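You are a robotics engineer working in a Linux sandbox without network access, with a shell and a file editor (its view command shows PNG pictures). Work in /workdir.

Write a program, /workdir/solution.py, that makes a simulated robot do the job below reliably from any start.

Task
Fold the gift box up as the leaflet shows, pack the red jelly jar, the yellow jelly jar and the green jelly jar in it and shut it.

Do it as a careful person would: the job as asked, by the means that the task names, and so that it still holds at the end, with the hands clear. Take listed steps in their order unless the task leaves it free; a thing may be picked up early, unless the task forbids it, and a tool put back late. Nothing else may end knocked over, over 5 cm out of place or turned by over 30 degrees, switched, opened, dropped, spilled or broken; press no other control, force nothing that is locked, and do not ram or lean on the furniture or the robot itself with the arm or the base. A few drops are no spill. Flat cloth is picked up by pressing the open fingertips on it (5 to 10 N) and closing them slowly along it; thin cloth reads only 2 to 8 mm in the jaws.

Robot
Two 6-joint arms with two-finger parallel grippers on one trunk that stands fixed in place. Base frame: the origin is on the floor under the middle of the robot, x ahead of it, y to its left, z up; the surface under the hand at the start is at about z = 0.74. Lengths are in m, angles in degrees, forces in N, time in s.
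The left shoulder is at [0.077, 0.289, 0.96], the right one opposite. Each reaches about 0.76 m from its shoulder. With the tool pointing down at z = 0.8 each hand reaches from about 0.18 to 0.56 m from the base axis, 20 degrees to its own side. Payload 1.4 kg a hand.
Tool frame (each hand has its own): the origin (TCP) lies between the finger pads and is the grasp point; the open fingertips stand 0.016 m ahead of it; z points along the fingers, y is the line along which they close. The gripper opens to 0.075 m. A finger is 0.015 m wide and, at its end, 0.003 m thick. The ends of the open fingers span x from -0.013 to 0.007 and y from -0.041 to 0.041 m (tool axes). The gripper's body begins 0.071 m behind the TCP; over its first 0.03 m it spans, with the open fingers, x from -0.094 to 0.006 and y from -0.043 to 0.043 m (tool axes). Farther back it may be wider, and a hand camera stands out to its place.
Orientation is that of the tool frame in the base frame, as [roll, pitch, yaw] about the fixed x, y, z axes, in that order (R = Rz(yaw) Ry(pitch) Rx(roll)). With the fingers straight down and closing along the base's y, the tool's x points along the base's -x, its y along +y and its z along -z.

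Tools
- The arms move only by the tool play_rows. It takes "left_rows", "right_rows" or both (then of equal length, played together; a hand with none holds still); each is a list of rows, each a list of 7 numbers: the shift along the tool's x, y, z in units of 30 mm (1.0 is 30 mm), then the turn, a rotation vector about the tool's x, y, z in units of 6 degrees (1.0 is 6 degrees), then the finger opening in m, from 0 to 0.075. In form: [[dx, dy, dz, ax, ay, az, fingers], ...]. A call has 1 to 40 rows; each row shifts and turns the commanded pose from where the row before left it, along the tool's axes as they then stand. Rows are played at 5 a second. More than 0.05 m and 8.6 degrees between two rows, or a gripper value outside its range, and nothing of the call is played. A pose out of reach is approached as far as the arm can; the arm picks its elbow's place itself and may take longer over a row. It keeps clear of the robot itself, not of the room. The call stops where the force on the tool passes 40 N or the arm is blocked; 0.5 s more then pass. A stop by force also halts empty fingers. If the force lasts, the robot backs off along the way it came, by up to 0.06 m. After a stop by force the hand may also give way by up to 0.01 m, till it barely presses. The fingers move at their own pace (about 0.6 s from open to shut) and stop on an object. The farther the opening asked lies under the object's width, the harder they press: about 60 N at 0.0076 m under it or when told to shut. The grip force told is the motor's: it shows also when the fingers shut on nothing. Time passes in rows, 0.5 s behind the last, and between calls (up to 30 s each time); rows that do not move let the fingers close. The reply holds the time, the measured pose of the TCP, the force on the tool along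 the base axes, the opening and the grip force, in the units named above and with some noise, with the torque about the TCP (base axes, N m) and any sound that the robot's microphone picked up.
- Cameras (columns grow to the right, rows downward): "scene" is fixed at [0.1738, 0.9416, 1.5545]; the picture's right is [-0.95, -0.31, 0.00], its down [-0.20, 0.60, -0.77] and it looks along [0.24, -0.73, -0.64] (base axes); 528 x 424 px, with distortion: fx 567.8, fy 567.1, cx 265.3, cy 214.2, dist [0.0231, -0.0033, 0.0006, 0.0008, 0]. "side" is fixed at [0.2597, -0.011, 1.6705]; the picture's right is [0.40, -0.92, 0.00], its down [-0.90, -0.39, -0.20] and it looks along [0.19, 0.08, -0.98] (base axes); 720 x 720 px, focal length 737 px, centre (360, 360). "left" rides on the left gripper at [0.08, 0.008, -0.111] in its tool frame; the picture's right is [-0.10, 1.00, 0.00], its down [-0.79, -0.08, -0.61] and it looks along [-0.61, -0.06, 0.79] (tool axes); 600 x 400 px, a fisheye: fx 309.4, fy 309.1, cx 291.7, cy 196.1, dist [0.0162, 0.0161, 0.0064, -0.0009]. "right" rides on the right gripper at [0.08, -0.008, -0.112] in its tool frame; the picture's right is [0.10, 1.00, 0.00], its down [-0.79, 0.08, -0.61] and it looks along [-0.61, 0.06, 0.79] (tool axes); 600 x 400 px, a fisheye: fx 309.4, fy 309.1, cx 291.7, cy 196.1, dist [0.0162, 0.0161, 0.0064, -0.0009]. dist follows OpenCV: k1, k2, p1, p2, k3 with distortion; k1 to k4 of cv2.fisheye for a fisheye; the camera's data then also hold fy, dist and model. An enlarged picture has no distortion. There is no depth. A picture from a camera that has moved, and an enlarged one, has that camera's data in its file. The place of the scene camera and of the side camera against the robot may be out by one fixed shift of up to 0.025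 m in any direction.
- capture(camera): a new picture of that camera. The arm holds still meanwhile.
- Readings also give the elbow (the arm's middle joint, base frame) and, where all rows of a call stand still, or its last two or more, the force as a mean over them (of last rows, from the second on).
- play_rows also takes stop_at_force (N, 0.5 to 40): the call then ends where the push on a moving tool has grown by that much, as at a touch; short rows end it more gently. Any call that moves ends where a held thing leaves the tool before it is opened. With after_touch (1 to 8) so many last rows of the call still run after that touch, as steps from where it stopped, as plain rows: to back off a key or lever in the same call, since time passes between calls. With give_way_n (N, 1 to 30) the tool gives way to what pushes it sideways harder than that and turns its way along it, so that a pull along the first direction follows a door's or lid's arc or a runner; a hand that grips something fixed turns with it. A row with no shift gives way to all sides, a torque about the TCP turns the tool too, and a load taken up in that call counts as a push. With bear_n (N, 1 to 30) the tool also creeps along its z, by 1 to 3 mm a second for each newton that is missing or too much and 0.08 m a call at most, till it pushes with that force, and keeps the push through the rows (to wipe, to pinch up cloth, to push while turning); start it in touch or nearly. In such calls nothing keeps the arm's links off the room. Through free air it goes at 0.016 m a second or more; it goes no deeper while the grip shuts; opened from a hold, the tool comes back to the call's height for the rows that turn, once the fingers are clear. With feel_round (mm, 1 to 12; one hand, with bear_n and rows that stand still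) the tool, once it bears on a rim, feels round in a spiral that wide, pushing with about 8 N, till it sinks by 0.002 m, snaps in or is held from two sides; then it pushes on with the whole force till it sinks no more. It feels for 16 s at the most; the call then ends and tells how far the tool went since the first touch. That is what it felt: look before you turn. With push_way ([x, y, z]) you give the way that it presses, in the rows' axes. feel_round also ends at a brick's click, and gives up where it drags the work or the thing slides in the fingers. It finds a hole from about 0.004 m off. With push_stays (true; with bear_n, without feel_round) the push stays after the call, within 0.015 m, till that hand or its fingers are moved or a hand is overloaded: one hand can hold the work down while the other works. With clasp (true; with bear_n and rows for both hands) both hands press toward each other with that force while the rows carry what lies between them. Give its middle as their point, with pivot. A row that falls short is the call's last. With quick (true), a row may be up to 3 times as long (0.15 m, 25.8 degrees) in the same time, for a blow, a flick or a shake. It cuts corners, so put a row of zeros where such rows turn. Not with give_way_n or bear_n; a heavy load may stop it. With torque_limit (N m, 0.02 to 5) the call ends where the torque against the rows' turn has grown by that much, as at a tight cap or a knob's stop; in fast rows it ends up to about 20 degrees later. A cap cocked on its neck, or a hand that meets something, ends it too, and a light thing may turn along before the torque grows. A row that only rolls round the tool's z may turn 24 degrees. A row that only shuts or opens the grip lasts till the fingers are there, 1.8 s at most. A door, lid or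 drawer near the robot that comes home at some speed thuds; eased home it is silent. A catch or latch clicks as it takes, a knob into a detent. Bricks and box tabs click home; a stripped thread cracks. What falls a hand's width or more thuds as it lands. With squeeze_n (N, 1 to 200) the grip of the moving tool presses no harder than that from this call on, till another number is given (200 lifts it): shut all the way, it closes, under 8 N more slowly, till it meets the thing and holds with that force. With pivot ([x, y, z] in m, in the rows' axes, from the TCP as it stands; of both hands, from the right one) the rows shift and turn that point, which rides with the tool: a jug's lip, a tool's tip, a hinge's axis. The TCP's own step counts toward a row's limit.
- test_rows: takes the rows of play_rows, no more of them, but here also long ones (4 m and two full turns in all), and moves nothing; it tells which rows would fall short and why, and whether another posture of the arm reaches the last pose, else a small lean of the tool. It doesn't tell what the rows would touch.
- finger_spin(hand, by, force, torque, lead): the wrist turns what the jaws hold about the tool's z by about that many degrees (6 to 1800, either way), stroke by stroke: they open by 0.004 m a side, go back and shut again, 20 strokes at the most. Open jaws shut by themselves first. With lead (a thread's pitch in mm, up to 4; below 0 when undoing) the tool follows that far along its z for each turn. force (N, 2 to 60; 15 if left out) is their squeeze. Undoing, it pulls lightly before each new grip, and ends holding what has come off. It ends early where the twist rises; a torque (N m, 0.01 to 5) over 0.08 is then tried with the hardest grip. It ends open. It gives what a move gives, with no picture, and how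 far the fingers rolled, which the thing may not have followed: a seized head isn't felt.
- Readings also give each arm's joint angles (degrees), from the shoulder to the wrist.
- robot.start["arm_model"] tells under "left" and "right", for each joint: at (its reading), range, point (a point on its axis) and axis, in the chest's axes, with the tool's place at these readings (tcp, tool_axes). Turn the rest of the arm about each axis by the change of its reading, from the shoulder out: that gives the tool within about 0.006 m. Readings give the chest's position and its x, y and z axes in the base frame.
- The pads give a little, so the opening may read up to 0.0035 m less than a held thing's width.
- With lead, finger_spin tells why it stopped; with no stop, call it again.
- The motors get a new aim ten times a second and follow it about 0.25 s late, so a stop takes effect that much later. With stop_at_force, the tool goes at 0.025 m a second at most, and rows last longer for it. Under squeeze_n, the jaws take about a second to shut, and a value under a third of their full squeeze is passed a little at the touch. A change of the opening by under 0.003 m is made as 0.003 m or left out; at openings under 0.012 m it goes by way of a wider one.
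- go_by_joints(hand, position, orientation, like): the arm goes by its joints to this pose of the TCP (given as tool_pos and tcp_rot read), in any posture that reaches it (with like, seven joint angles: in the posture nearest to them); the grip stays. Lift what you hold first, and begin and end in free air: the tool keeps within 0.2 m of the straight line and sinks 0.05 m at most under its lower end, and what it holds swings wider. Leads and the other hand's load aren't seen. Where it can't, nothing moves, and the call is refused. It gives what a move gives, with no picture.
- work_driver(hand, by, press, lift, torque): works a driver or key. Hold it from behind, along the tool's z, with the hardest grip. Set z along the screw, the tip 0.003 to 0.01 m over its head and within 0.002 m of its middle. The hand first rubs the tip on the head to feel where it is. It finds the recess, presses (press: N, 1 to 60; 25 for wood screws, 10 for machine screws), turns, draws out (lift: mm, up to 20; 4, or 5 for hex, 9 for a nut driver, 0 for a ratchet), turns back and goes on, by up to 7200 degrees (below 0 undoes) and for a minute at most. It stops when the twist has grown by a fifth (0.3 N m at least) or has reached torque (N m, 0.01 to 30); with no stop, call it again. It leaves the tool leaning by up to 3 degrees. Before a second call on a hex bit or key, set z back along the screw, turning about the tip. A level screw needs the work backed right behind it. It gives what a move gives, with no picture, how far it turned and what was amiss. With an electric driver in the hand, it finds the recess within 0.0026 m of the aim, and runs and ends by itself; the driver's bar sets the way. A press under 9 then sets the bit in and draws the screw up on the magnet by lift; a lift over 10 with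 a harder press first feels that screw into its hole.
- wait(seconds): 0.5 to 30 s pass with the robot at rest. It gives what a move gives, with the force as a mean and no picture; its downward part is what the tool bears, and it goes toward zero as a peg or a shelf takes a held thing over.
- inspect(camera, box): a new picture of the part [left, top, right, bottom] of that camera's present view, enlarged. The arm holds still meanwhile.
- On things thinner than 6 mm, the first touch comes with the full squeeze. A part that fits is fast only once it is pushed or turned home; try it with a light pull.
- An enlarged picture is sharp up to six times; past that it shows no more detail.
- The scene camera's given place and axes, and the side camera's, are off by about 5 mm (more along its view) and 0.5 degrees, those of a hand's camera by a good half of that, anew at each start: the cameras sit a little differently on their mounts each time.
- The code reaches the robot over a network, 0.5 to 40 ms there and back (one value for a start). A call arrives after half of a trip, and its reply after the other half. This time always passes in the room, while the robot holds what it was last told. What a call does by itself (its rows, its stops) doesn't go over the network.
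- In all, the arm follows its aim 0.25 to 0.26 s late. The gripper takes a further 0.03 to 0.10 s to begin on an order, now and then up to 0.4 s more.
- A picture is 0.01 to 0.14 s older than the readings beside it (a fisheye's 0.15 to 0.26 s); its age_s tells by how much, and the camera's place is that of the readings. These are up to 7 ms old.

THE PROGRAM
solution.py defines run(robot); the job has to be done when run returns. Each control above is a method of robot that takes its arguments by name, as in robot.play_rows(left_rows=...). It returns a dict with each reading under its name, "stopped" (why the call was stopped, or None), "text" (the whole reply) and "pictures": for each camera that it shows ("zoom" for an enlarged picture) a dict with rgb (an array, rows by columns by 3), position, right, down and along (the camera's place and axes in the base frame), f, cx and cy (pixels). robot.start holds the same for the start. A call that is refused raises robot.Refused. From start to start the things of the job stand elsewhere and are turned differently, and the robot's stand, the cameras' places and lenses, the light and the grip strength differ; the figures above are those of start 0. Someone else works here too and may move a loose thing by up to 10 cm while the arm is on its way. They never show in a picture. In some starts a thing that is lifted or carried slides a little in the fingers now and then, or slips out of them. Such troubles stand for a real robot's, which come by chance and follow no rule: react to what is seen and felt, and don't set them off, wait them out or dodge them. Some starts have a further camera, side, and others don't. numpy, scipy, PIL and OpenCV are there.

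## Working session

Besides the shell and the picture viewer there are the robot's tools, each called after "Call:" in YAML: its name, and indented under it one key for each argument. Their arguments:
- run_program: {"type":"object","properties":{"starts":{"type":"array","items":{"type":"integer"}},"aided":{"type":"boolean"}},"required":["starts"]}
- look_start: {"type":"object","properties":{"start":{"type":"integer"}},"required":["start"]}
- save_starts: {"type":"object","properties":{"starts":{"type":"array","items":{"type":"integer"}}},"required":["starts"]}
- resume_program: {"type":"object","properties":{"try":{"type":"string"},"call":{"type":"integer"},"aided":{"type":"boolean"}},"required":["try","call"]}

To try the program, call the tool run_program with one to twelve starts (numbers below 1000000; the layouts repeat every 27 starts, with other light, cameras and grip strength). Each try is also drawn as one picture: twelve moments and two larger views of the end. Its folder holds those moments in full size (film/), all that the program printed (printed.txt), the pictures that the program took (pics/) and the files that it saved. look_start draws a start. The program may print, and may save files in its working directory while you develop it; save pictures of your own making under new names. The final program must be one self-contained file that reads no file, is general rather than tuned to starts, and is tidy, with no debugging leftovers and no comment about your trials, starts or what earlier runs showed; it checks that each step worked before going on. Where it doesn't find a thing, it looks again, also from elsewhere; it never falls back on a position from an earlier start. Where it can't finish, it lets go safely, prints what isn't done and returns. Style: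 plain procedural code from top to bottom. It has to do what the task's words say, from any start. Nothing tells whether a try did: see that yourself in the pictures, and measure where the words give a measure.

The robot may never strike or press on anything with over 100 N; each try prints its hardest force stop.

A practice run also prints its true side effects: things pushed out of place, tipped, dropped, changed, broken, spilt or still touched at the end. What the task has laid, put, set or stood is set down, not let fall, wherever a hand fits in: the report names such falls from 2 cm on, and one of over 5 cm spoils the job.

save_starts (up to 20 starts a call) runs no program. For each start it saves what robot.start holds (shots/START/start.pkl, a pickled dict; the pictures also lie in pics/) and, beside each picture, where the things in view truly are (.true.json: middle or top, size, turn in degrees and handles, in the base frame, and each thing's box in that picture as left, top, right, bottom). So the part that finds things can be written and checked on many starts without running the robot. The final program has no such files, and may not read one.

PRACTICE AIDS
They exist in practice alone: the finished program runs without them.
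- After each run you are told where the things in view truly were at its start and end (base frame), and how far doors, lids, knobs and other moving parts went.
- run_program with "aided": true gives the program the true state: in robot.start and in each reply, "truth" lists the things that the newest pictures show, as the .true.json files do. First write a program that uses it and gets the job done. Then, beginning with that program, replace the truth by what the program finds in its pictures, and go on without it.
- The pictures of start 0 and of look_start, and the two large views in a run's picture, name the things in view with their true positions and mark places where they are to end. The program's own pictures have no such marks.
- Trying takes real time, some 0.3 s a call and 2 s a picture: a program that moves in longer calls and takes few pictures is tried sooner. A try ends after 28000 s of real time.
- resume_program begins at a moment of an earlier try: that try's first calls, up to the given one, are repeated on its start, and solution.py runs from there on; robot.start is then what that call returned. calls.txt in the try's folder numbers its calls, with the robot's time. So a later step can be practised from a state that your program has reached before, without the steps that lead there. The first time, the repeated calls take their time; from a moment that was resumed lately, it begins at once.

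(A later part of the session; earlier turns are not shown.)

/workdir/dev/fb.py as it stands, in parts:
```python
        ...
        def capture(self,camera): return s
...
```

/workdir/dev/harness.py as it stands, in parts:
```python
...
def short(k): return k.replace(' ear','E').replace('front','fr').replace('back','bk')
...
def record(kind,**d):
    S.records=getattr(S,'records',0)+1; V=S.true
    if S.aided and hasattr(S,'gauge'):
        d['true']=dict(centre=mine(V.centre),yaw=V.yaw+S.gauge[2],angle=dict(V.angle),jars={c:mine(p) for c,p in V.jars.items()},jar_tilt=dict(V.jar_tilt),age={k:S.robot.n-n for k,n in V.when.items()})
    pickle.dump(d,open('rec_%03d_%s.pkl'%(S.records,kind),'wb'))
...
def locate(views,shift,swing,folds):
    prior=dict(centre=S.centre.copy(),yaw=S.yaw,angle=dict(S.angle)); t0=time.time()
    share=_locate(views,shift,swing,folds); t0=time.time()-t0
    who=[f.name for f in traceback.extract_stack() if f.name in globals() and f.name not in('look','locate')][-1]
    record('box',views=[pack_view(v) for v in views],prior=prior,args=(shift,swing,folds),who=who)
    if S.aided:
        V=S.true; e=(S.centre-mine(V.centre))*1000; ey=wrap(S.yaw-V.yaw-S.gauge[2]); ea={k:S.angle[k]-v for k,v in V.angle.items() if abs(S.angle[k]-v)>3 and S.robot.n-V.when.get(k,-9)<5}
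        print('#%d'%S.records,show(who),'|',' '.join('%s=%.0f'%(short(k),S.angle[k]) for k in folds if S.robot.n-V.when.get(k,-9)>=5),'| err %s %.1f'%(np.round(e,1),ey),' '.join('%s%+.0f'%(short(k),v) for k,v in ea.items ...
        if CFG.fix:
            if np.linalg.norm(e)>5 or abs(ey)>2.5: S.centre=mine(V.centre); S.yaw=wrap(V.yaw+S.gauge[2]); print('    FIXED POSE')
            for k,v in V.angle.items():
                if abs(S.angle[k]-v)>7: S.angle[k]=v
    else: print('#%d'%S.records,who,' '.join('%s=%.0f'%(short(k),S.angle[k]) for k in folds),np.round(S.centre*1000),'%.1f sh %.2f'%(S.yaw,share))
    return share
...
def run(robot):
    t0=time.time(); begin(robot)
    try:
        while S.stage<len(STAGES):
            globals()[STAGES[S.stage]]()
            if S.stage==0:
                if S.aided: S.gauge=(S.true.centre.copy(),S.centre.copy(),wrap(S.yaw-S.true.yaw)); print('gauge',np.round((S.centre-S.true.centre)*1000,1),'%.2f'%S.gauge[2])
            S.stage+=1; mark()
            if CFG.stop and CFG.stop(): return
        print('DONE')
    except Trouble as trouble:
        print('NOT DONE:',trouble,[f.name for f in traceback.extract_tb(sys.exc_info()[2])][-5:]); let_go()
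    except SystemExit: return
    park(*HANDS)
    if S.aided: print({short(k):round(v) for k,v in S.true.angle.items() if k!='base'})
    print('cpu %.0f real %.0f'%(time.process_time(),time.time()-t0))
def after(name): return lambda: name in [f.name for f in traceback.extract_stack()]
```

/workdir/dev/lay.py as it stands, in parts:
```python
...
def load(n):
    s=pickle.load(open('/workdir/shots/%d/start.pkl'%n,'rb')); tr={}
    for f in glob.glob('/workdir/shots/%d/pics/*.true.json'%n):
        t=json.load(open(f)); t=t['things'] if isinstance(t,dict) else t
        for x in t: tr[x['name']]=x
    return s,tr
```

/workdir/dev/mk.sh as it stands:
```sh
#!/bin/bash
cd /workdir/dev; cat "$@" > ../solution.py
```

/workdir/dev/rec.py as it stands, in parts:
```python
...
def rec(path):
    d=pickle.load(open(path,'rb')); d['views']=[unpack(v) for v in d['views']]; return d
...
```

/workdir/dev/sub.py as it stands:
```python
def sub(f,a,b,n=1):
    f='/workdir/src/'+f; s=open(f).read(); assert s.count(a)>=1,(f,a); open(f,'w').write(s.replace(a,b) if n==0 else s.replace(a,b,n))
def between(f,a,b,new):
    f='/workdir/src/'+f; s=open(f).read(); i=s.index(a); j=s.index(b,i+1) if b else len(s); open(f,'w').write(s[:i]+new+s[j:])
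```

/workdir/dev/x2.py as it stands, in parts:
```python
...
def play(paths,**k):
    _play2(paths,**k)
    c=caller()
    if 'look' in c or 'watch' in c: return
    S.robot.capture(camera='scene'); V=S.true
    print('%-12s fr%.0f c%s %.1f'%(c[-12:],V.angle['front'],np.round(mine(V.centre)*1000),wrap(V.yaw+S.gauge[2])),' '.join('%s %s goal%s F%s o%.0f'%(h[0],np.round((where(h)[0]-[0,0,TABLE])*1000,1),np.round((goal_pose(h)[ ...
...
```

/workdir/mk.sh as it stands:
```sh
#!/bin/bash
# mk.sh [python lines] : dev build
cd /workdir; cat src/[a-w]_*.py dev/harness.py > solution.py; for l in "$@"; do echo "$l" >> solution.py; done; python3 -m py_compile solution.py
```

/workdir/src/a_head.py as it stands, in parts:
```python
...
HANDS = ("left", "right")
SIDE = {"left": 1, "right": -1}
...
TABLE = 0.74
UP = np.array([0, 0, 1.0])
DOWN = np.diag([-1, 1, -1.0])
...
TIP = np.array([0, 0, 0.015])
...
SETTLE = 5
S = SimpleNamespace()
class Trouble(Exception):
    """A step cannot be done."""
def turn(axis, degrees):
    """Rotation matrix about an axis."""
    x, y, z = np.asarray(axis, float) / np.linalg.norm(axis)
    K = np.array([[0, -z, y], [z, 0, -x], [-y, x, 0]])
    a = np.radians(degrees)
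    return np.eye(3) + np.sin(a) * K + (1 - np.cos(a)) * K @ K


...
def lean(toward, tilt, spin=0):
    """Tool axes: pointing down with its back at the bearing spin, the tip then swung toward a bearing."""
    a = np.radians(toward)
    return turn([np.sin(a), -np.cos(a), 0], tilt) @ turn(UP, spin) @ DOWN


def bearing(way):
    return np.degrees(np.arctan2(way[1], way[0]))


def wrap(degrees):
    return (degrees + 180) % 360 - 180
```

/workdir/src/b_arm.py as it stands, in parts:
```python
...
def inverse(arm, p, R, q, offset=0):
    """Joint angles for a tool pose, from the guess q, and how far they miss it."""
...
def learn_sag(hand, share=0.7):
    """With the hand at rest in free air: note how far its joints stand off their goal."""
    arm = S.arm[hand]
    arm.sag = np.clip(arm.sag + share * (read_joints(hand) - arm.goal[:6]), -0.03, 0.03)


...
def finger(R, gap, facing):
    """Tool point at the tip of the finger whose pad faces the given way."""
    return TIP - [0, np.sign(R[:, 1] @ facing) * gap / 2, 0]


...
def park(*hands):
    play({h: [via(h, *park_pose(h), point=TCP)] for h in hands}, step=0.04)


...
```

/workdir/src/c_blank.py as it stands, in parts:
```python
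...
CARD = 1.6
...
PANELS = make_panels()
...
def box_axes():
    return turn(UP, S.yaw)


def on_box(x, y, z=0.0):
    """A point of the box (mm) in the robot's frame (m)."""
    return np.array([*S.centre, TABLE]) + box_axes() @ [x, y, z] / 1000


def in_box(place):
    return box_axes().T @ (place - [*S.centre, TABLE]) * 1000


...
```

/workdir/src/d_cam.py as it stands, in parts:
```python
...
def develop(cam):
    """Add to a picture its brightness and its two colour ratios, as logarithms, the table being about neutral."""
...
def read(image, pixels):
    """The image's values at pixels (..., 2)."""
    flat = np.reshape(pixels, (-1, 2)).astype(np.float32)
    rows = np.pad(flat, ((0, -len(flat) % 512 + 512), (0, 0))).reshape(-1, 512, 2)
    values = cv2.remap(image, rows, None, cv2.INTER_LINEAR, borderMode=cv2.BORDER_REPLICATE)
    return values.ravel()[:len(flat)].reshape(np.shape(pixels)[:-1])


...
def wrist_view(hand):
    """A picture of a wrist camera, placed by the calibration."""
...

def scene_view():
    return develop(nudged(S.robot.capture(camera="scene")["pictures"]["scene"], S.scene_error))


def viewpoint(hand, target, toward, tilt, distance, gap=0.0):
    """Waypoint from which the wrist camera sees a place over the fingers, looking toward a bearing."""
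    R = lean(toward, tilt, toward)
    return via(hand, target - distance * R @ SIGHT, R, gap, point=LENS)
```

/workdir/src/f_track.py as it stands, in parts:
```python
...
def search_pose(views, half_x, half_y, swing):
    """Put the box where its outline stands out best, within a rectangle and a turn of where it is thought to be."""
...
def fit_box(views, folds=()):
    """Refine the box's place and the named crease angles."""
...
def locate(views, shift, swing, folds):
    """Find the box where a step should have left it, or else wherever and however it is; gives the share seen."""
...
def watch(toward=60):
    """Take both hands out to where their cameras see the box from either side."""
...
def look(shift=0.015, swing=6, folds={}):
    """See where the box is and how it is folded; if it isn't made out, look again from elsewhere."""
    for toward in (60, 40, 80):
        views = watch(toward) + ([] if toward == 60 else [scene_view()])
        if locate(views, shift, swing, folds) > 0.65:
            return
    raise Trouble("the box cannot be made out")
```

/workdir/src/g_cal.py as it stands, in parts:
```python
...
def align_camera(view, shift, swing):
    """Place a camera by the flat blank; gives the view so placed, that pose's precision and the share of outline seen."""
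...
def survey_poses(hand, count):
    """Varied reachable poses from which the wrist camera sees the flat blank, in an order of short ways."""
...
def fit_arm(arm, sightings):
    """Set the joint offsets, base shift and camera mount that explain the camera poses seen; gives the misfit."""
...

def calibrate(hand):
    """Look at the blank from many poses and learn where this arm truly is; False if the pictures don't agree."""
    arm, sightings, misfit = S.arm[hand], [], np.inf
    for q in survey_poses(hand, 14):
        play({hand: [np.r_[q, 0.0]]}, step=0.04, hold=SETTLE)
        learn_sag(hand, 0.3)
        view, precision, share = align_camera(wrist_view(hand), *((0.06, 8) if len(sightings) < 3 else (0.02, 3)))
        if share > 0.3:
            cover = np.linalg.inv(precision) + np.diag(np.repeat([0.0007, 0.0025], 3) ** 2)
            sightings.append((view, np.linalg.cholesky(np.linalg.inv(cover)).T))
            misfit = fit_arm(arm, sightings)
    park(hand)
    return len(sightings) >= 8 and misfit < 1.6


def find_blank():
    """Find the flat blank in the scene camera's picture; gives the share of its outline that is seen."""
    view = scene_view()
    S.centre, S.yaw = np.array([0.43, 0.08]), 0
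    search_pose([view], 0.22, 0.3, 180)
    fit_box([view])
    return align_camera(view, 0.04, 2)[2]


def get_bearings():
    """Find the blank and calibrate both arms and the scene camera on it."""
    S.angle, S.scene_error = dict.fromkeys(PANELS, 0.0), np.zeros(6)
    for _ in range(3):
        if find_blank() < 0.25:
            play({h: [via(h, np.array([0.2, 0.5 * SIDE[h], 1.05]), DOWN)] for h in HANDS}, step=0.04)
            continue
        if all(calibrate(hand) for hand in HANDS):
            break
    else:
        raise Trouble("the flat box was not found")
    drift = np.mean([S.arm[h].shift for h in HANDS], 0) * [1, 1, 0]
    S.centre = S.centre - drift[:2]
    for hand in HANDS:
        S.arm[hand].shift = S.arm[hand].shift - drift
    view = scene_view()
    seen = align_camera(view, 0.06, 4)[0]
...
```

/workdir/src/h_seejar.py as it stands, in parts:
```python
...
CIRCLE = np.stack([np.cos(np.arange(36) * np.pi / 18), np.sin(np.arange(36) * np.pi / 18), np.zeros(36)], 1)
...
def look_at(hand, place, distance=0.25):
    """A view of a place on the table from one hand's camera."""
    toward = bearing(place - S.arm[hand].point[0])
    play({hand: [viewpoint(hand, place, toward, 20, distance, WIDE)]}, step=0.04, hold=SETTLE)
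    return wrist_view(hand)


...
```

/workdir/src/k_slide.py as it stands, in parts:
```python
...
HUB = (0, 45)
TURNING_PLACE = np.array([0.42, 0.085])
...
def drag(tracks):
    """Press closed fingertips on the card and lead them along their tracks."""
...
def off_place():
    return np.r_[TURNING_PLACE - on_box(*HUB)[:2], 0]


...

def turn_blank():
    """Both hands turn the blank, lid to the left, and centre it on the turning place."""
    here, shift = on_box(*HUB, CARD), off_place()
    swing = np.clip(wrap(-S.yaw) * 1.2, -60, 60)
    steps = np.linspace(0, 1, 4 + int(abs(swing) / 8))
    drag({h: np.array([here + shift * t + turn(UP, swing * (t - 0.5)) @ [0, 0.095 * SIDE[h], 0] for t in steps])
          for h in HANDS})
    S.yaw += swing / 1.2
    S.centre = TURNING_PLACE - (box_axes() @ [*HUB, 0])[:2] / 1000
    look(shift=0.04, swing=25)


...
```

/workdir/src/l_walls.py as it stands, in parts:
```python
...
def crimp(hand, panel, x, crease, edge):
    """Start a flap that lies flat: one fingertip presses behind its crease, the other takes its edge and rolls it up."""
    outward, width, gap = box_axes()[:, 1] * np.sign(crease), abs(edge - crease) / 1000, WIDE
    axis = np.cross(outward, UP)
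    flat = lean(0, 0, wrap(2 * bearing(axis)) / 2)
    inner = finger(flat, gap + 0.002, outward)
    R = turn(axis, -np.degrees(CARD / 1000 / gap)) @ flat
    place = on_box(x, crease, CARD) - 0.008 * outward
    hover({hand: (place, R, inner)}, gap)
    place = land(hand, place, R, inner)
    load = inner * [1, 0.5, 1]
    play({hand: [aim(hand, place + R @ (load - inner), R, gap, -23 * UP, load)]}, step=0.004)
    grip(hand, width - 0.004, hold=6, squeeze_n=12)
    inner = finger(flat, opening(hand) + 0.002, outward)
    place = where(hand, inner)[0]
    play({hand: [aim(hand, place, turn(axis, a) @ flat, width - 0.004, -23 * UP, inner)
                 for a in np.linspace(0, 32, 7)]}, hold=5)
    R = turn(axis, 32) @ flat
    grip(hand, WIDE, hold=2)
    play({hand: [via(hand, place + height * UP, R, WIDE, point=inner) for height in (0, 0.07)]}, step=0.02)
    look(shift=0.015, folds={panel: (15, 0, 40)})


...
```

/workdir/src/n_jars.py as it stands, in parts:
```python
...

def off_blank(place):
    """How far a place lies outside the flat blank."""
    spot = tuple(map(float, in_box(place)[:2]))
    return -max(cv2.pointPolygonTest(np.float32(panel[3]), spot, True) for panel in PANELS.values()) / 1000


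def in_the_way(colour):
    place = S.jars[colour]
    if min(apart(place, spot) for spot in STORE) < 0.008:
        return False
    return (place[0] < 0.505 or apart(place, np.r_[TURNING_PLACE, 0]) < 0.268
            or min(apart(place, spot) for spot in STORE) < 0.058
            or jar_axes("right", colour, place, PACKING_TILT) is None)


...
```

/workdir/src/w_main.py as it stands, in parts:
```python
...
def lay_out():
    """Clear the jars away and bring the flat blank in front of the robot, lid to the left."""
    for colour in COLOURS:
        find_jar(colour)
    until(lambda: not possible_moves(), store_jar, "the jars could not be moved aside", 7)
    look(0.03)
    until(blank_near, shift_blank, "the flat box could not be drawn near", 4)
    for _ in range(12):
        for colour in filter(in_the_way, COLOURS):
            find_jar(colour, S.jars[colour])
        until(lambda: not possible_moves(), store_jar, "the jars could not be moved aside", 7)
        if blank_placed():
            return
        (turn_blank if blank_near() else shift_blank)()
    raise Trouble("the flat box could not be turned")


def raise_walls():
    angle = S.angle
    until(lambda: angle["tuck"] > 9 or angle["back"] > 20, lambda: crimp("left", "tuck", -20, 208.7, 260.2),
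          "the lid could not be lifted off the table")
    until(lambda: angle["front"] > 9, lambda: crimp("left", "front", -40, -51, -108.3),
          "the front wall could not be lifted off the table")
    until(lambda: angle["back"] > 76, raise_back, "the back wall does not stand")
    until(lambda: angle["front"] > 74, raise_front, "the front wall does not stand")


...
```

```bash
cd /workdir; python3 - <<'EOF'
exec(open('/workdir/dev/sub.py').read())
between('g_cal.py','def calibrate',None,'''def calibrate(hand):
    """Look at the blank from many poses and learn where this arm truly is; False if the pictures don't agree."""
    arm, sightings, misfit, misses = S.arm[hand], [], np.inf, 0
    for q in survey_poses(hand, 14):
        play({hand: [np.r_[q, 0.0]]}, step=0.04, hold=SETTLE)
        learn_sag(hand, 0.3)
        view, precision, share = align_camera(wrist_view(hand), *((0.06, 8) if len(sightings) < 3 else (0.02, 3)))
        if share > 0.8:
            cover = np.linalg.inv(precision) + np.diag(np.repeat([0.0007, 0.0025], 3) ** 2)
            sightings.append((view, np.linalg.cholesky(np.linalg.inv(cover)).T))
            misfit = fit_arm(arm, sightings)
        misses += share <= 0.8
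        if misses > 4:
            break
    park(hand)
    return misses <= 4 and misfit < 1.6


def find_blank(view):
    """Search the whole table in one view for the flat blank; tells whether it is found."""
    S.centre, S.yaw = np.array([0.43, 0.08]), 0
    search_pose([view], 0.22, 0.3, 180)
    fit_box([view])
    return align_camera(view, 0.04, 4)[2] > 0.7


def table_views():
    """Views of the whole table, each from another place."""
    yield develop(S.robot.start["pictures"]["scene"])
    for y in (0.08, 0.2, -0.05):
        for hand in HANDS:
            view = look_at(hand, np.array([0.44, y, TABLE]), 0.4)
            park(hand)
            yield view


def get_bearings():
    """Find the blank and calibrate both arms on it; both hands' cameras must then agree on where it lies."""
    S.angle = dict.fromkeys(PANELS, 0.0)
    for view in table_views():
        if find_blank(view) and all(calibrate(hand) for hand in HANDS):
            drift = np.mean([S.arm[h].shift for h in HANDS], 0) * [1, 1, 0]
            S.centre = S.centre - drift[:2]
            for hand in HANDS:
                S.arm[hand].shift = S.arm[hand].shift - drift
            if locate(watch(), 0.015, 6, {}) > 0.8:
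                return
        for hand in HANDS:
            S.arm[hand].offset, S.arm[hand].shift, S.arm[hand].mount = np.zeros(6), np.zeros(3), np.zeros(6)
    raise Trouble("the flat box was not found")
''')
between('d_cam.py','def scene_view','def viewpoint','''def scene_view():
    return develop(S.robot.capture(camera="scene")["pictures"]["scene"])


''')
sub('f_track.py','''        views = watch(toward) + ([] if toward == 60 else [scene_view()])
        if locate(views, shift, swing, folds) > 0.65:''','''        if locate(watch(toward), shift, swing, folds) > 0.65:''')
between('k_slide.py','def turn_blank',None,'''def on_card(place):
    return all(off_blank(place + 0.014 * way) < 0.003 for way in CIRCLE[::6])


def turn_blank():
    """Both hands, far apart, turn the blank about its hub till the lid lies to the left."""
    hub, swing = on_box(*HUB, CARD), np.clip(wrap(-S.yaw) * 1.15, -46, 46)
    way = turn(UP, -swing / 2)[:, 1]
    radius = next((r for r in (0.135, 0.125, 0.11) if on_card(hub + r * way) and on_card(hub - r * way)), 0.095)
    steps = np.linspace(0, swing, 4 + int(abs(swing) / 8))
    drag({h: np.array([hub + SIDE[h] * radius * turn(UP, a) @ way for a in steps]) for h in HANDS})
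    S.yaw += swing / 1.15
    S.centre = hub[:2] - (box_axes() @ [*HUB, 0])[:2] / 1000
    look(shift=0.04, swing=25)


def blank_near():
    return np.linalg.norm(off_place()) < 0.025


def blank_turned():
    return abs(wrap(S.yaw)) < 5


def blank_placed():
    return np.linalg.norm(off_place()) < 0.013 and blank_turned()
''')
between('n_jars.py','def off_blank','def in_the_way','')
sub('k_slide.py','def on_card','''def off_blank(place):
    """How far a place lies outside the flat blank."""
    spot = tuple(map(float, in_box(place)[:2]))
    return -max(cv2.pointPolygonTest(np.float32(panel[3]), spot, True) for panel in PANELS.values()) / 1000


def on_card''')
sub('w_main.py','(turn_blank if blank_near() else shift_blank)()','(turn_blank if blank_near() and not blank_turned() else shift_blank)()')
sub('w_main.py','for _ in range(12):','for _ in range(16):')
sub('l_walls.py','-23 * UP','-20 * UP',0)
EOF
cat > /tmp/a.py <<'EOF'
import pickle
exec(open('/workdir/dev/rec.py').read())
vars(S).update(pickle.load(open('/workdir/state/064_start19_486.pkl','rb')))
for h in HANDS: S.arm[h].offset*=0; S.arm[h].shift*=0
S.centre=np.array([0.43,0.04]); S.yaw=0
def room(place,R,point,h='left'):
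    arm=S.arm[h]; q,miss=inverse(arm,place-R@point,R,arm.at)
    r=np.degrees(np.minimum(q-arm.range[:,0],arm.range[:,1]-q)); return '%s j%d %.0f e%.0f'%('MISS' if miss>.001 else '',r.argmin(),r.min(),r[2])
for crease in (-51,208.7):
 for x in (-40,-20,0):
    outward=box_axes()[:,1]*np.sign(crease); axis=np.cross(outward,UP); flat=lean(0,0,wrap(2*bearing(axis))/2)
    print(crease,x,[room(on_box(x,crease,dz)-0.008*outward,turn(axis,a)@flat,finger(flat,.065,outward)) for a,dz in ((0,60),(0,0),(32,0),(32,70))])
for r in (0.095,0.135):
  for h in HANDS:
    print(r,h,[room(np.r_[TURNING_PLACE,TABLE]+SIDE[h]*r*turn(UP,a)[:,1]+[dx,0,0],DOWN,TIP,h) for a in (-23,23) for dx in (-.025,.025)])
EOF
python3 /tmp/a.py; ./mk.sh
```

```text
-51 -40 [' j3 17 e46', ' j3 27 e51', ' j4 60 e81', ' j3 54 e84']
-51 -20 [' j3 11 e33', ' j3 21 e40', ' j4 59 e83', ' j3 51 e79']
-51 0 ['MISS j3 0 e12', ' j3 12 e21', ' j3 58 e75', ' j3 47 e72']
208.7 -40 [' j3 41 e70', ' j3 52 e67', ' j3 37 e78', ' j3 25 e81']
208.7 -20 [' j3 38 e77', ' j3 49 e73', ' j3 35 e84', ' j3 23 e82']
208.7 0 [' j3 36 e83', ' j3 46 e80', ' j3 31 e78', ' j3 20 e75']
0.095 left [' j3 42 e82', ' j3 32 e62', ' j3 53 e64', ' j3 46 e79']
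0.095 right [' j3 39 e75', ' j3 30 e57', ' j3 24 e44', 'MISS j3 13 e23']
0.135 left [' j3 41 e80', ' j3 30 e58', ' j2 56 e56', ' j3 50 e71']
0.135 right [' j3 45 e81', ' j3 38 e73', ' j3 26 e49', 'MISS j3 13 e23']
```

```bash
cd /workdir; sed -i 's/crimp("left", "front", -40/crimp("left", "front", -32/' src/w_main.py; python3 - <<'EOF'
s=open('/workdir/dev/harness.py').read()
s=s.replace("""    if S.aided: print({short(k):round(v) for k,v in S.true.angle.items() if k!='base'})
    print('cpu %.0f real %.0f'%(time.process_time(),time.time()-t0))""","""    if S.aided: print(' '.join('%s=%.0f'%(short(k),v) for k,v in S.true.angle.items() if k!='base'))
    print('cpu %.0f real %.0f'%(time.process_time(),time.time()-t0)); print(' '*2100)""")
s=s.replace("    if S.aided:\n        V=S.true; e=","    if S.aided and hasattr(S,'gauge'):\n        V=S.true; e=")
open('/workdir/dev/harness.py','w').write(s)
EOF
cat > last.sh <<'EOF'
#!/bin/bash
# last.sh [run[_startN]] : compact log
cd /workdir/runs; r=${1:-$(ls | tail -1 | cut -c1-3)}
for d in $r*; do echo "== $d"; python3 - $d/printed.txt <<'PY'
import sys,re
out=[]
for l in open(sys.argv[1]).read().split('\n'):
    if not l.strip(): continue
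    m=re.match(r'\s+@(\d+) t',l)
    if m and out: out[-1]+=' @'+m.group(1); continue
    l=re.sub(r'\s+',' ',l).replace('| |','|').replace('[ ','[').replace('. ',' ').replace('.]',']').replace('; the commanded pose is now the measured one','')
    if "['heard: click']" in l: l='click'
    out.append(l)
print('\n'.join(out))
PY
done
EOF
./mk.sh
```

```text
(no output)
```

Call:
run_program:
  starts: [0,3,12,13]
  aided: true

```text
start 0: the program ran to its end; ended at 947 s after 522 calls; force stops 0; side effects: none; picture: runs/075_start0/film.png
truly, at the start (base frame, m): gift box middle [0.392, 0.05, 0.741], turned 23.0 degrees; red jelly jar middle [0.422, -0.114, 0.761], turned 20.0 degrees; gift box inside top [0.391, 0.054, 0.742], turned 23.0 degrees; yellow jelly jar middle [0.355, -0.191, 0.761], turned -20.0 degrees; green jelly jar middle [0.452, -0.191, 0.761], turned -27.0 degrees; gift box back wall middle [0.36, 0.124, 0.741], turned to 0.0 degrees (shut 90.0, open 0.0); gift box left back ear middle [0.26, 0.078, 0.741], turned to -0.0 degrees (shut 90.0, open 0.0); gift box left lid wing middle [0.233, 0.156, 0.741], turned to -0.0 degrees (shut 90.0, open 0.0); gift box lid middle [0.329, 0.196, 0.741], turned to -0.0 degrees (shut 90.0, open 0.0); gift box left outer wall middle [0.282, 0.003, 0.741], turned to 0.0 degrees (shut 90.0, open 0.0); gift box left wall top middle [0.253, -0.01, 0.741], turned to -0.0 degrees (shut 90.0, open 0.0); gift box left inner wall middle [0.225, -0.022, 0.741], turned to -0.0 degrees (shut 90.0, open 0.0); gift box left front ear middle [0.322, -0.066, 0.741], turned to -0.0 degrees (shut 90.0, open 0.0); gift box front wall middle [0.424, -0.023, 0.741], turned to -0.0 degrees (shut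 90.0, open 0.0); gift box right back ear middle [0.463, 0.166, 0.741], turned to -0.0 degrees (shut 90.0, open 0.0); gift box tuck flap middle [0.299, 0.265, 0.741], turned to 0.0 degrees (shut 90.0, open 0.0)
truly, at the end (base frame, m): gift box middle [0.436, 0.033, 0.741], turned -90.0 degrees; red jelly jar middle [0.434, 0.08, 0.763], turned 53.0 degrees; gift box inside top [0.44, 0.033, 0.742], turned -90.0 degrees; yellow jelly jar middle [0.435, 0.033, 0.763], turned 44.0 degrees; green jelly jar middle [0.435, -0.017, 0.763], turned 56.0 degrees; gift box left wall top middle [0.436, 0.122, 0.799], turned to 91.9 degrees (shut 90.0, open 0.0); gift box left lid wing middle [0.506, 0.137, 0.846], turned to 1.2 degrees (shut 90.0, open 0.0); gift box left front ear middle [0.407, 0.122, 0.768], turned to 89.4 degrees (shut 90.0, open 0.0); gift box left outer wall middle [0.436, 0.124, 0.77], turned to 89.5 degrees (shut 90.0, open 0.0); gift box left inner wall middle [0.436, 0.119, 0.771], turned to 87.3 degrees (shut 90.0, open 0.0); gift box left back ear middle [0.465, 0.122, 0.769], turned to 89.4 degrees (shut 90.0, open 0.0); gift box right wall top middle [0.436, -0.056, 0.799], turned to 93.8 degrees (shut 90.0, open 0.0); gift box right lid wing middle [0.507, -0.071, 0.846], turned to 0.4 degrees (shut 90.0, open 0.0); gift box right front ear middle [0.407, -0.055, 0.768], turned to 89.4 degrees (shut 90.0, open 0.0); gift box right outer wall middle [0.436, -0.058, 0.77], turned to 89.5 degrees (shut 90.0, open 0.0); gift box front wall middle [0.385, 0.033, 0.77], turned to 89.6 degrees (shut 90.0, open 0.0)
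truly, parts that move: gift box back wall turns from 90 (shut) to 0 (open) degrees: 0 at the start, -0.1 to 147 on the way, 89.1 at the end; gift box left back ear turns from 90 (shut) to 0 (open) degrees: -0 at the start, -13.2 to 162.5 on the way, 89.4 at the end; gift box left lid wing turns from 90 (shut) to 0 (open) degrees: -0 at the start, -0 to 4.3 on the way, 1.2 at the end; gift box lid turns from 90 (shut) to 0 (open) degrees: -0 at the start, -42.7 to 9.3 on the way, -20.8 at the end; gift box left outer wall turns from 90 (shut) to 0 (open) degrees: 0 at the start, 0 to 89.7 on the way, 89.5 at the end; gift box left wall top turns from 90 (shut) to 0 (open) degrees: -0 at the start, -0 to 93.1 on the way, 91.9 at the end; gift box left inner wall turns from 90 (shut) to 0 (open) degrees: -0 at the start, -0 to 104.4 on the way, 87.3 at the end; gift box left front ear turns from 90 (shut) to 0 (open) degrees: -0 at the start, -8 to 167.8 on the way, 89.4 at the end
d cannot reach [0.532 0.112 0.927].
#47 until  | c [435.  37.] -89.5 | bkE+=174 bkE-=176 | err [ 0.9 -0.3] -0.2 frE++91 top++4 inner++3 frE-+92 outer-+4 top-+4 sh 1.00 4s
      @521 t947
NOT DONE: the right wing is not folded ['run', 'shut', 'until']
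fr=90 bk=89 lid=-21 tuck=10 frE+=89 bkE+=89 wing+=0 outer+=90 top+=94 inner+=86 frE-=89 bkE-=89 wing-=1 outer-=90 top-=92 inner-=87
cpu 40 real 609

start 3: the program ran to its end; ended at 109 s after 74 calls; force stops 0; side effects: none; picture: runs/075_start3/film.png
truly, at the start (base frame, m): gift box middle [0.362, 0.104, 0.741], turned -14.0 degrees; red jelly jar middle [0.741, -0.065, 0.761], turned 86.0 degrees; gift box inside top [0.363, 0.108, 0.742], turned -14.0 degrees; yellow jelly jar middle [0.594, 0.031, 0.761], turned 106.0 degrees; green jelly jar middle [0.42, -0.099, 0.761], turned -164.0 degrees; gift box front wall middle [0.342, 0.027, 0.741], turned to -0.0 degrees (shut 90.0, open 0.0); gift box right front ear middle [0.449, 0.001, 0.741], turned to -0.0 degrees (shut 90.0, open 0.0); gift box left front ear middle [0.235, 0.056, 0.741], turned to -0.0 degrees (shut 90.0, open 0.0); gift box left outer wall middle [0.245, 0.134, 0.741], turned to 0.0 degrees (shut 90.0, open 0.0); gift box left back ear middle [0.274, 0.208, 0.741], turned to -0.0 degrees (shut 90.0, open 0.0); gift box left wall top middle [0.215, 0.142, 0.741], turned to -0.0 degrees (shut 90.0, open 0.0); gift box back wall middle [0.381, 0.182, 0.741], turned to 0.0 degrees (shut 90.0, open 0.0); gift box left inner wall middle [0.185, 0.149, 0.741], turned to -0.0 degrees (shut 90.0, open 0.0); gift box left lid wing middle [0.3, 0.285, 0.741], turned to -0.0 degrees (shut 90.0, open 0.0); gift box lid middle [0.401, 0.258, 0.741], turned to -0.0 degrees (shut 90.0, open 0.0); gift box right outer wall middle [0.478, 0.075, 0.741], turned to 0.0 degrees (shut 90.0, open 0.0)
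truly, at the end (base frame, m): gift box middle [0.362, 0.104, 0.741], turned -14.0 degrees; red jelly jar middle [0.741, -0.065, 0.761], turned 86.0 degrees; gift box inside top [0.363, 0.108, 0.742], turned -14.0 degrees; yellow jelly jar middle [0.594, 0.031, 0.761], turned 106.0 degrees; green jelly jar middle [0.42, -0.099, 0.761], turned -164.0 degrees; gift box left lid wing middle [0.3, 0.285, 0.741], turned to -0.0 degrees (shut 90.0, open 0.0); gift box tuck flap middle [0.42, 0.332, 0.741], turned to 0.0 degrees (shut 90.0, open 0.0); gift box lid middle [0.401, 0.258, 0.741], turned to -0.0 degrees (shut 90.0, open 0.0); gift box left back ear middle [0.274, 0.208, 0.741], turned to -0.0 degrees (shut 90.0, open 0.0); gift box back wall middle [0.381, 0.182, 0.741], turned to 0.0 degrees (shut 90.0, open 0.0); gift box left wall top middle [0.215, 0.142, 0.741], turned to -0.0 degrees (shut 90.0, open 0.0); gift box left inner wall middle [0.185, 0.149, 0.741], turned to -0.0 degrees (shut 90.0, open 0.0); gift box left outer wall middle [0.245, 0.134, 0.741], turned to 0.0 degrees (shut 90.0, open 0.0); gift box right lid wing middle [0.502, 0.234, 0.741], turned to -0.0 degrees (shut 90.0, open 0.0); gift box right back ear middle [0.488, 0.153, 0.741], turned to -0.0 degrees (shut 90.0, open 0.0); gift box left front ear middle [0.235, 0.056, 0.741], turned to -0.0 degrees (shut 90.0, open 0.0)
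truly, parts that move: gift box front wall turns from 90 (shut) to 0 (open) degrees: -0 at the start, -0 to -0 on the way, -0 at the end; gift box right front ear turns from 90 (shut) to 0 (open) degrees: -0 at the start, -0 to -0 on the way, -0 at the end; gift box left front ear turns from 90 (shut) to 0 (open) degrees: -0 at the start, -0 to -0 on the way, -0 at the end; gift box left outer wall turns from 90 (shut) to 0 (open) degrees: 0 at the start, 0 to 0 on the way, 0 at the end; gift box left back ear turns from 90 (shut) to 0 (open) degrees: -0 at the start, -0 to -0 on the way, -0 at the end; gift box left wall top turns from 90 (shut) to 0 (open) degrees: -0 at the start, -0 to -0 on the way, -0 at the end; gift box back wall turns from 90 (shut) to 0 (open) degrees: 0 at the start, 0 to 0 on the way, 0 at the end; gift box left inner wall turns from 90 (shut) to 0 (open) degrees: -0 at the start, -0 to -0 on the way, -0 at the end
ght hand): the arm was blocked; the commanded pose is now the measured one']
NOT DONE: a move was cut short (stopped in row 6 (right hand): the arm was blocked; the commanded pose is now the measured one) ['lay_out', 'find_jar', 'look_at', 'play', 'play']
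fr=-0 bk=0 lid=-0 tuck=0 frE+=-0 bkE+=-0 wing+=-0 outer+=0 top+=-0 inner+=-0 frE-=-0 bkE-=-0 wing-=-0 outer-=0 top-=-0 inner-=-0
cpu 8 real 68

start 12: the program ran to its end; ended at 912 s after 498 calls; force stops 2, the hardest at 40 N; side effects: none; picture: runs/075_start12/film.png
truly, at the start (base frame, m): gift box middle [0.41, -0.075, 0.741], turned -60.0 degrees; red jelly jar middle [0.407, -0.231, 0.763], turned -141.0 degrees; gift box inside top [0.414, -0.073, 0.742], turned -60.0 degrees; yellow jelly jar middle [0.61, -0.201, 0.761], turned 48.0 degrees; green jelly jar middle [0.526, -0.318, 0.761], turned -142.0 degrees; gift box left front ear middle [0.287, -0.018, 0.741], turned to -0.0 degrees (shut 90.0, open 0.0); gift box left outer wall middle [0.35, 0.029, 0.741], turned to -0.0 degrees (shut 90.0, open 0.0); gift box left wall top middle [0.335, 0.056, 0.741], turned to -0.0 degrees (shut 90.0, open 0.0); gift box left inner wall middle [0.32, 0.083, 0.741], turned to -0.0 degrees (shut 90.0, open 0.0); gift box front wall middle [0.341, -0.115, 0.741], turned to -0.0 degrees (shut 90.0, open 0.0); gift box left back ear middle [0.423, 0.06, 0.741], turned to -0.0 degrees (shut 90.0, open 0.0); gift box back wall middle [0.48, -0.035, 0.741], turned to 0.0 degrees (shut 90.0, open 0.0); gift box right front ear middle [0.398, -0.21, 0.741], turned to -0.0 degrees (shut 90.0, open 0.0); gift box left lid wing middle [0.497, 0.095, 0.741], turned to 0.0 degrees (shut 90.0, open 0.0); gift box right outer wall middle [0.47, -0.179, 0.741], turned to 0.0 degrees (shut 90.0, open 0.0); gift box lid middle [0.548, 0.004, 0.741], turned to 0.0 degrees (shut 90.0, open 0.0)
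truly, at the end (base frame, m): gift box middle [0.439, 0.037, 0.741], turned -91.0 degrees; red jelly jar middle [0.438, 0.081, 0.763], turned -84.0 degrees; gift box inside top [0.443, 0.037, 0.742], turned -91.0 degrees; yellow jelly jar middle [0.436, 0.039, 0.763], turned 129.0 degrees; green jelly jar middle [0.435, -0.009, 0.763], turned -50.0 degrees; cross bar middle [0.408, 0.639, 0.748], turned 0.0 degrees; gift box left wall top middle [0.44, 0.126, 0.799], turned to 87.9 degrees (shut 90.0, open 0.0); gift box left front ear middle [0.411, 0.126, 0.769], turned to 89.4 degrees (shut 90.0, open 0.0); gift box left lid wing middle [0.51, 0.14, 0.847], turned to 1.2 degrees (shut 90.0, open 0.0); gift box left outer wall middle [0.44, 0.128, 0.77], turned to 89.5 degrees (shut 90.0, open 0.0); gift box left inner wall middle [0.44, 0.123, 0.771], turned to 91.4 degrees (shut 90.0, open 0.0); gift box left back ear middle [0.47, 0.126, 0.769], turned to 89.4 degrees (shut 90.0, open 0.0); gift box right wall top middle [0.438, -0.051, 0.799], turned to 87.5 degrees (shut 90.0, open 0.0); gift box right lid wing middle [0.508, -0.068, 0.847], turned to 0.3 degrees (shut 90.0, open 0.0); gift box right front ear middle [0.409, -0.051, 0.769], turned to 89.4 degrees (shut 90.0, open 0.0); gift box front wall middle [0.388, 0.038, 0.77], turned to 89.3 degrees (shut 90.0, open 0.0)
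truly, parts that move: gift box left front ear turns from 90 (shut) to 0 (open) degrees: -0 at the start, -21.7 to 157.1 on the way, 89.4 at the end; gift box left outer wall turns from 90 (shut) to 0 (open) degrees: -0 at the start, -0 to 89.8 on the way, 89.5 at the end; gift box left wall top turns from 90 (shut) to 0 (open) degrees: -0 at the start, -0 to 95.6 on the way, 87.9 at the end; gift box left inner wall turns from 90 (shut) to 0 (open) degrees: -0 at the start, -0.1 to 107 on the way, 91.4 at the end; gift box front wall turns from 90 (shut) to 0 (open) degrees: -0 at the start, -0 to 147 on the way, 89.3 at the end; gift box left back ear turns from 90 (shut) to 0 (open) degrees: -0 at the start, -16.1 to 166.8 on the way, 89.4 at the end; gift box back wall turns from 90 (shut) to 0 (open) degrees: 0 at the start, -0.2 to 145.1 on the way, 89.1 at the end; gift box right front ear turns from 90 (shut) to 0 (open) degrees: -0 at the start, -21.7 to 167.8 on the way, 89.4 at the end
nd cannot reach [0.54  0.111 0.928].
#38 until  | c [442.  37.] -90.4 | bkE+=168 bkE-=176 | err [0.8 0.6] -0.1 frE++93 top++15 inner+-7 frE-+92 outer-+5 top-+8 sh 1.00 4s
      @497 t911
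NOT DONE: the right wing is not folded ['run', 'shut', 'until']
fr=89 bk=89 lid=-20 tuck=10 frE+=89 bkE+=89 wing+=0 outer+=90 top+=88 inner+=92 frE-=89 bkE-=89 wing-=1 outer-=90 top-=88 inner-=91
cpu 40 real 621

start 13: the program ran to its end; ended at 175 s after 122 calls; force stops 1, the hardest at 40 N; side effects: none; picture: runs/075_start13/film.png
truly, at the start (base frame, m): gift box middle [0.431, 0.096, 0.741], turned -43.0 degrees; red jelly jar middle [0.361, -0.238, 0.761], turned -151.0 degrees; gift box inside top [0.434, 0.099, 0.742], turned -43.0 degrees; yellow jelly jar middle [0.326, -0.147, 0.761], turned -49.0 degrees; green jelly jar middle [0.455, -0.248, 0.761], turned 158.0 degrees; gift box left front ear middle [0.297, 0.114, 0.741], turned to -0.0 degrees (shut 90.0, open 0.0); gift box front wall middle [0.377, 0.038, 0.741], turned to -0.0 degrees (shut 90.0, open 0.0); gift box left outer wall middle [0.343, 0.178, 0.741], turned to 0.0 degrees (shut 90.0, open 0.0); gift box left wall top middle [0.32, 0.199, 0.741], turned to -0.0 degrees (shut 90.0, open 0.0); gift box left inner wall middle [0.298, 0.22, 0.741], turned to -0.0 degrees (shut 90.0, open 0.0); gift box left back ear middle [0.404, 0.229, 0.741], turned to -0.0 degrees (shut 90.0, open 0.0); gift box right front ear middle [0.458, -0.037, 0.741], turned to -0.0 degrees (shut 90.0, open 0.0); gift box back wall middle [0.486, 0.154, 0.741], turned to 0.0 degrees (shut 90.0, open 0.0); gift box right outer wall middle [0.519, 0.014, 0.741], turned to 0.0 degrees (shut 90.0, open 0.0); gift box left lid wing middle [0.464, 0.284, 0.741], turned to -0.0 degrees (shut 90.0, open 0.0); gift box right wall top middle [0.542, -0.007, 0.741], turned to -0.0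 degrees (shut 90.0, open 0.0)
truly, at the end (base frame, m): gift box middle [0.431, 0.096, 0.741], turned -43.0 degrees; red jelly jar middle [0.361, -0.238, 0.761], turned -151.0 degrees; gift box inside top [0.434, 0.099, 0.742], turned -43.0 degrees; yellow jelly jar middle [0.326, -0.147, 0.761], turned -49.0 degrees; green jelly jar middle [0.455, -0.248, 0.761], turned 158.0 degrees; gift box left inner wall middle [0.298, 0.22, 0.741], turned to -0.0 degrees (shut 90.0, open 0.0); gift box left lid wing middle [0.464, 0.284, 0.741], turned to -0.0 degrees (shut 90.0, open 0.0); gift box left back ear middle [0.404, 0.229, 0.741], turned to -0.0 degrees (shut 90.0, open 0.0); gift box left wall top middle [0.32, 0.199, 0.741], turned to -0.0 degrees (shut 90.0, open 0.0); cross bar middle [0.408, 0.639, 0.748], turned 0.0 degrees; gift box left outer wall middle [0.343, 0.178, 0.741], turned to 0.0 degrees (shut 90.0, open 0.0); gift box left front ear middle [0.297, 0.114, 0.741], turned to -0.0 degrees (shut 90.0, open 0.0); gift box lid middle [0.539, 0.212, 0.741], turned to -0.0 degrees (shut 90.0, open 0.0); gift box back wall middle [0.486, 0.154, 0.741], turned to 0.0 degrees (shut 90.0, open 0.0); gift box tuck flap middle [0.591, 0.267, 0.741], turned to 0.0 degrees (shut 90.0, open 0.0)
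truly, parts that move: gift box left front ear turns from 90 (shut) to 0 (open) degrees: -0 at the start, -0 to -0 on the way, -0 at the end; gift box front wall turns from 90 (shut) to 0 (open) degrees: -0 at the start, -0 to -0 on the way, -0 at the end; gift box left outer wall turns from 90 (shut) to 0 (open) degrees: 0 at the start, 0 to 0 on the way, 0 at the end; gift box left wall top turns from 90 (shut) to 0 (open) degrees: -0 at the start, -0 to -0 on the way, -0 at the end; gift box left inner wall turns from 90 (shut) to 0 (open) degrees: -0 at the start, -0 to -0 on the way, -0 at the end; gift box left back ear turns from 90 (shut) to 0 (open) degrees: -0 at the start, -0 to -0 on the way, -0 at the end; gift box right front ear turns from 90 (shut) to 0 (open) degrees: -0 at the start, -0 to -0 on the way, -0 at the end; gift box back wall turns from 90 (shut) to 0 (open) degrees: 0 at the start, 0 to 0 on the way, 0 at the end
']
NOT DONE: a move was cut short (stopped in row 18 (right hand): the force on the tool passed its limit at 40 N (the readings are from after the stop); the commanded pose is now the measured one) ['<genexpr>', 'calibrate', 'calibrate', 'play', 'play']
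fr=-0 bk=0 lid=-0 tuck=0 frE+=-0 bkE+=-0 wing+=-0 outer+=0 top+=-0 inner+=-0 frE-=-0 bkE-=-0 wing-=-0 outer-=0 top-=-0 inner-=-0
cpu 14 real 112
```

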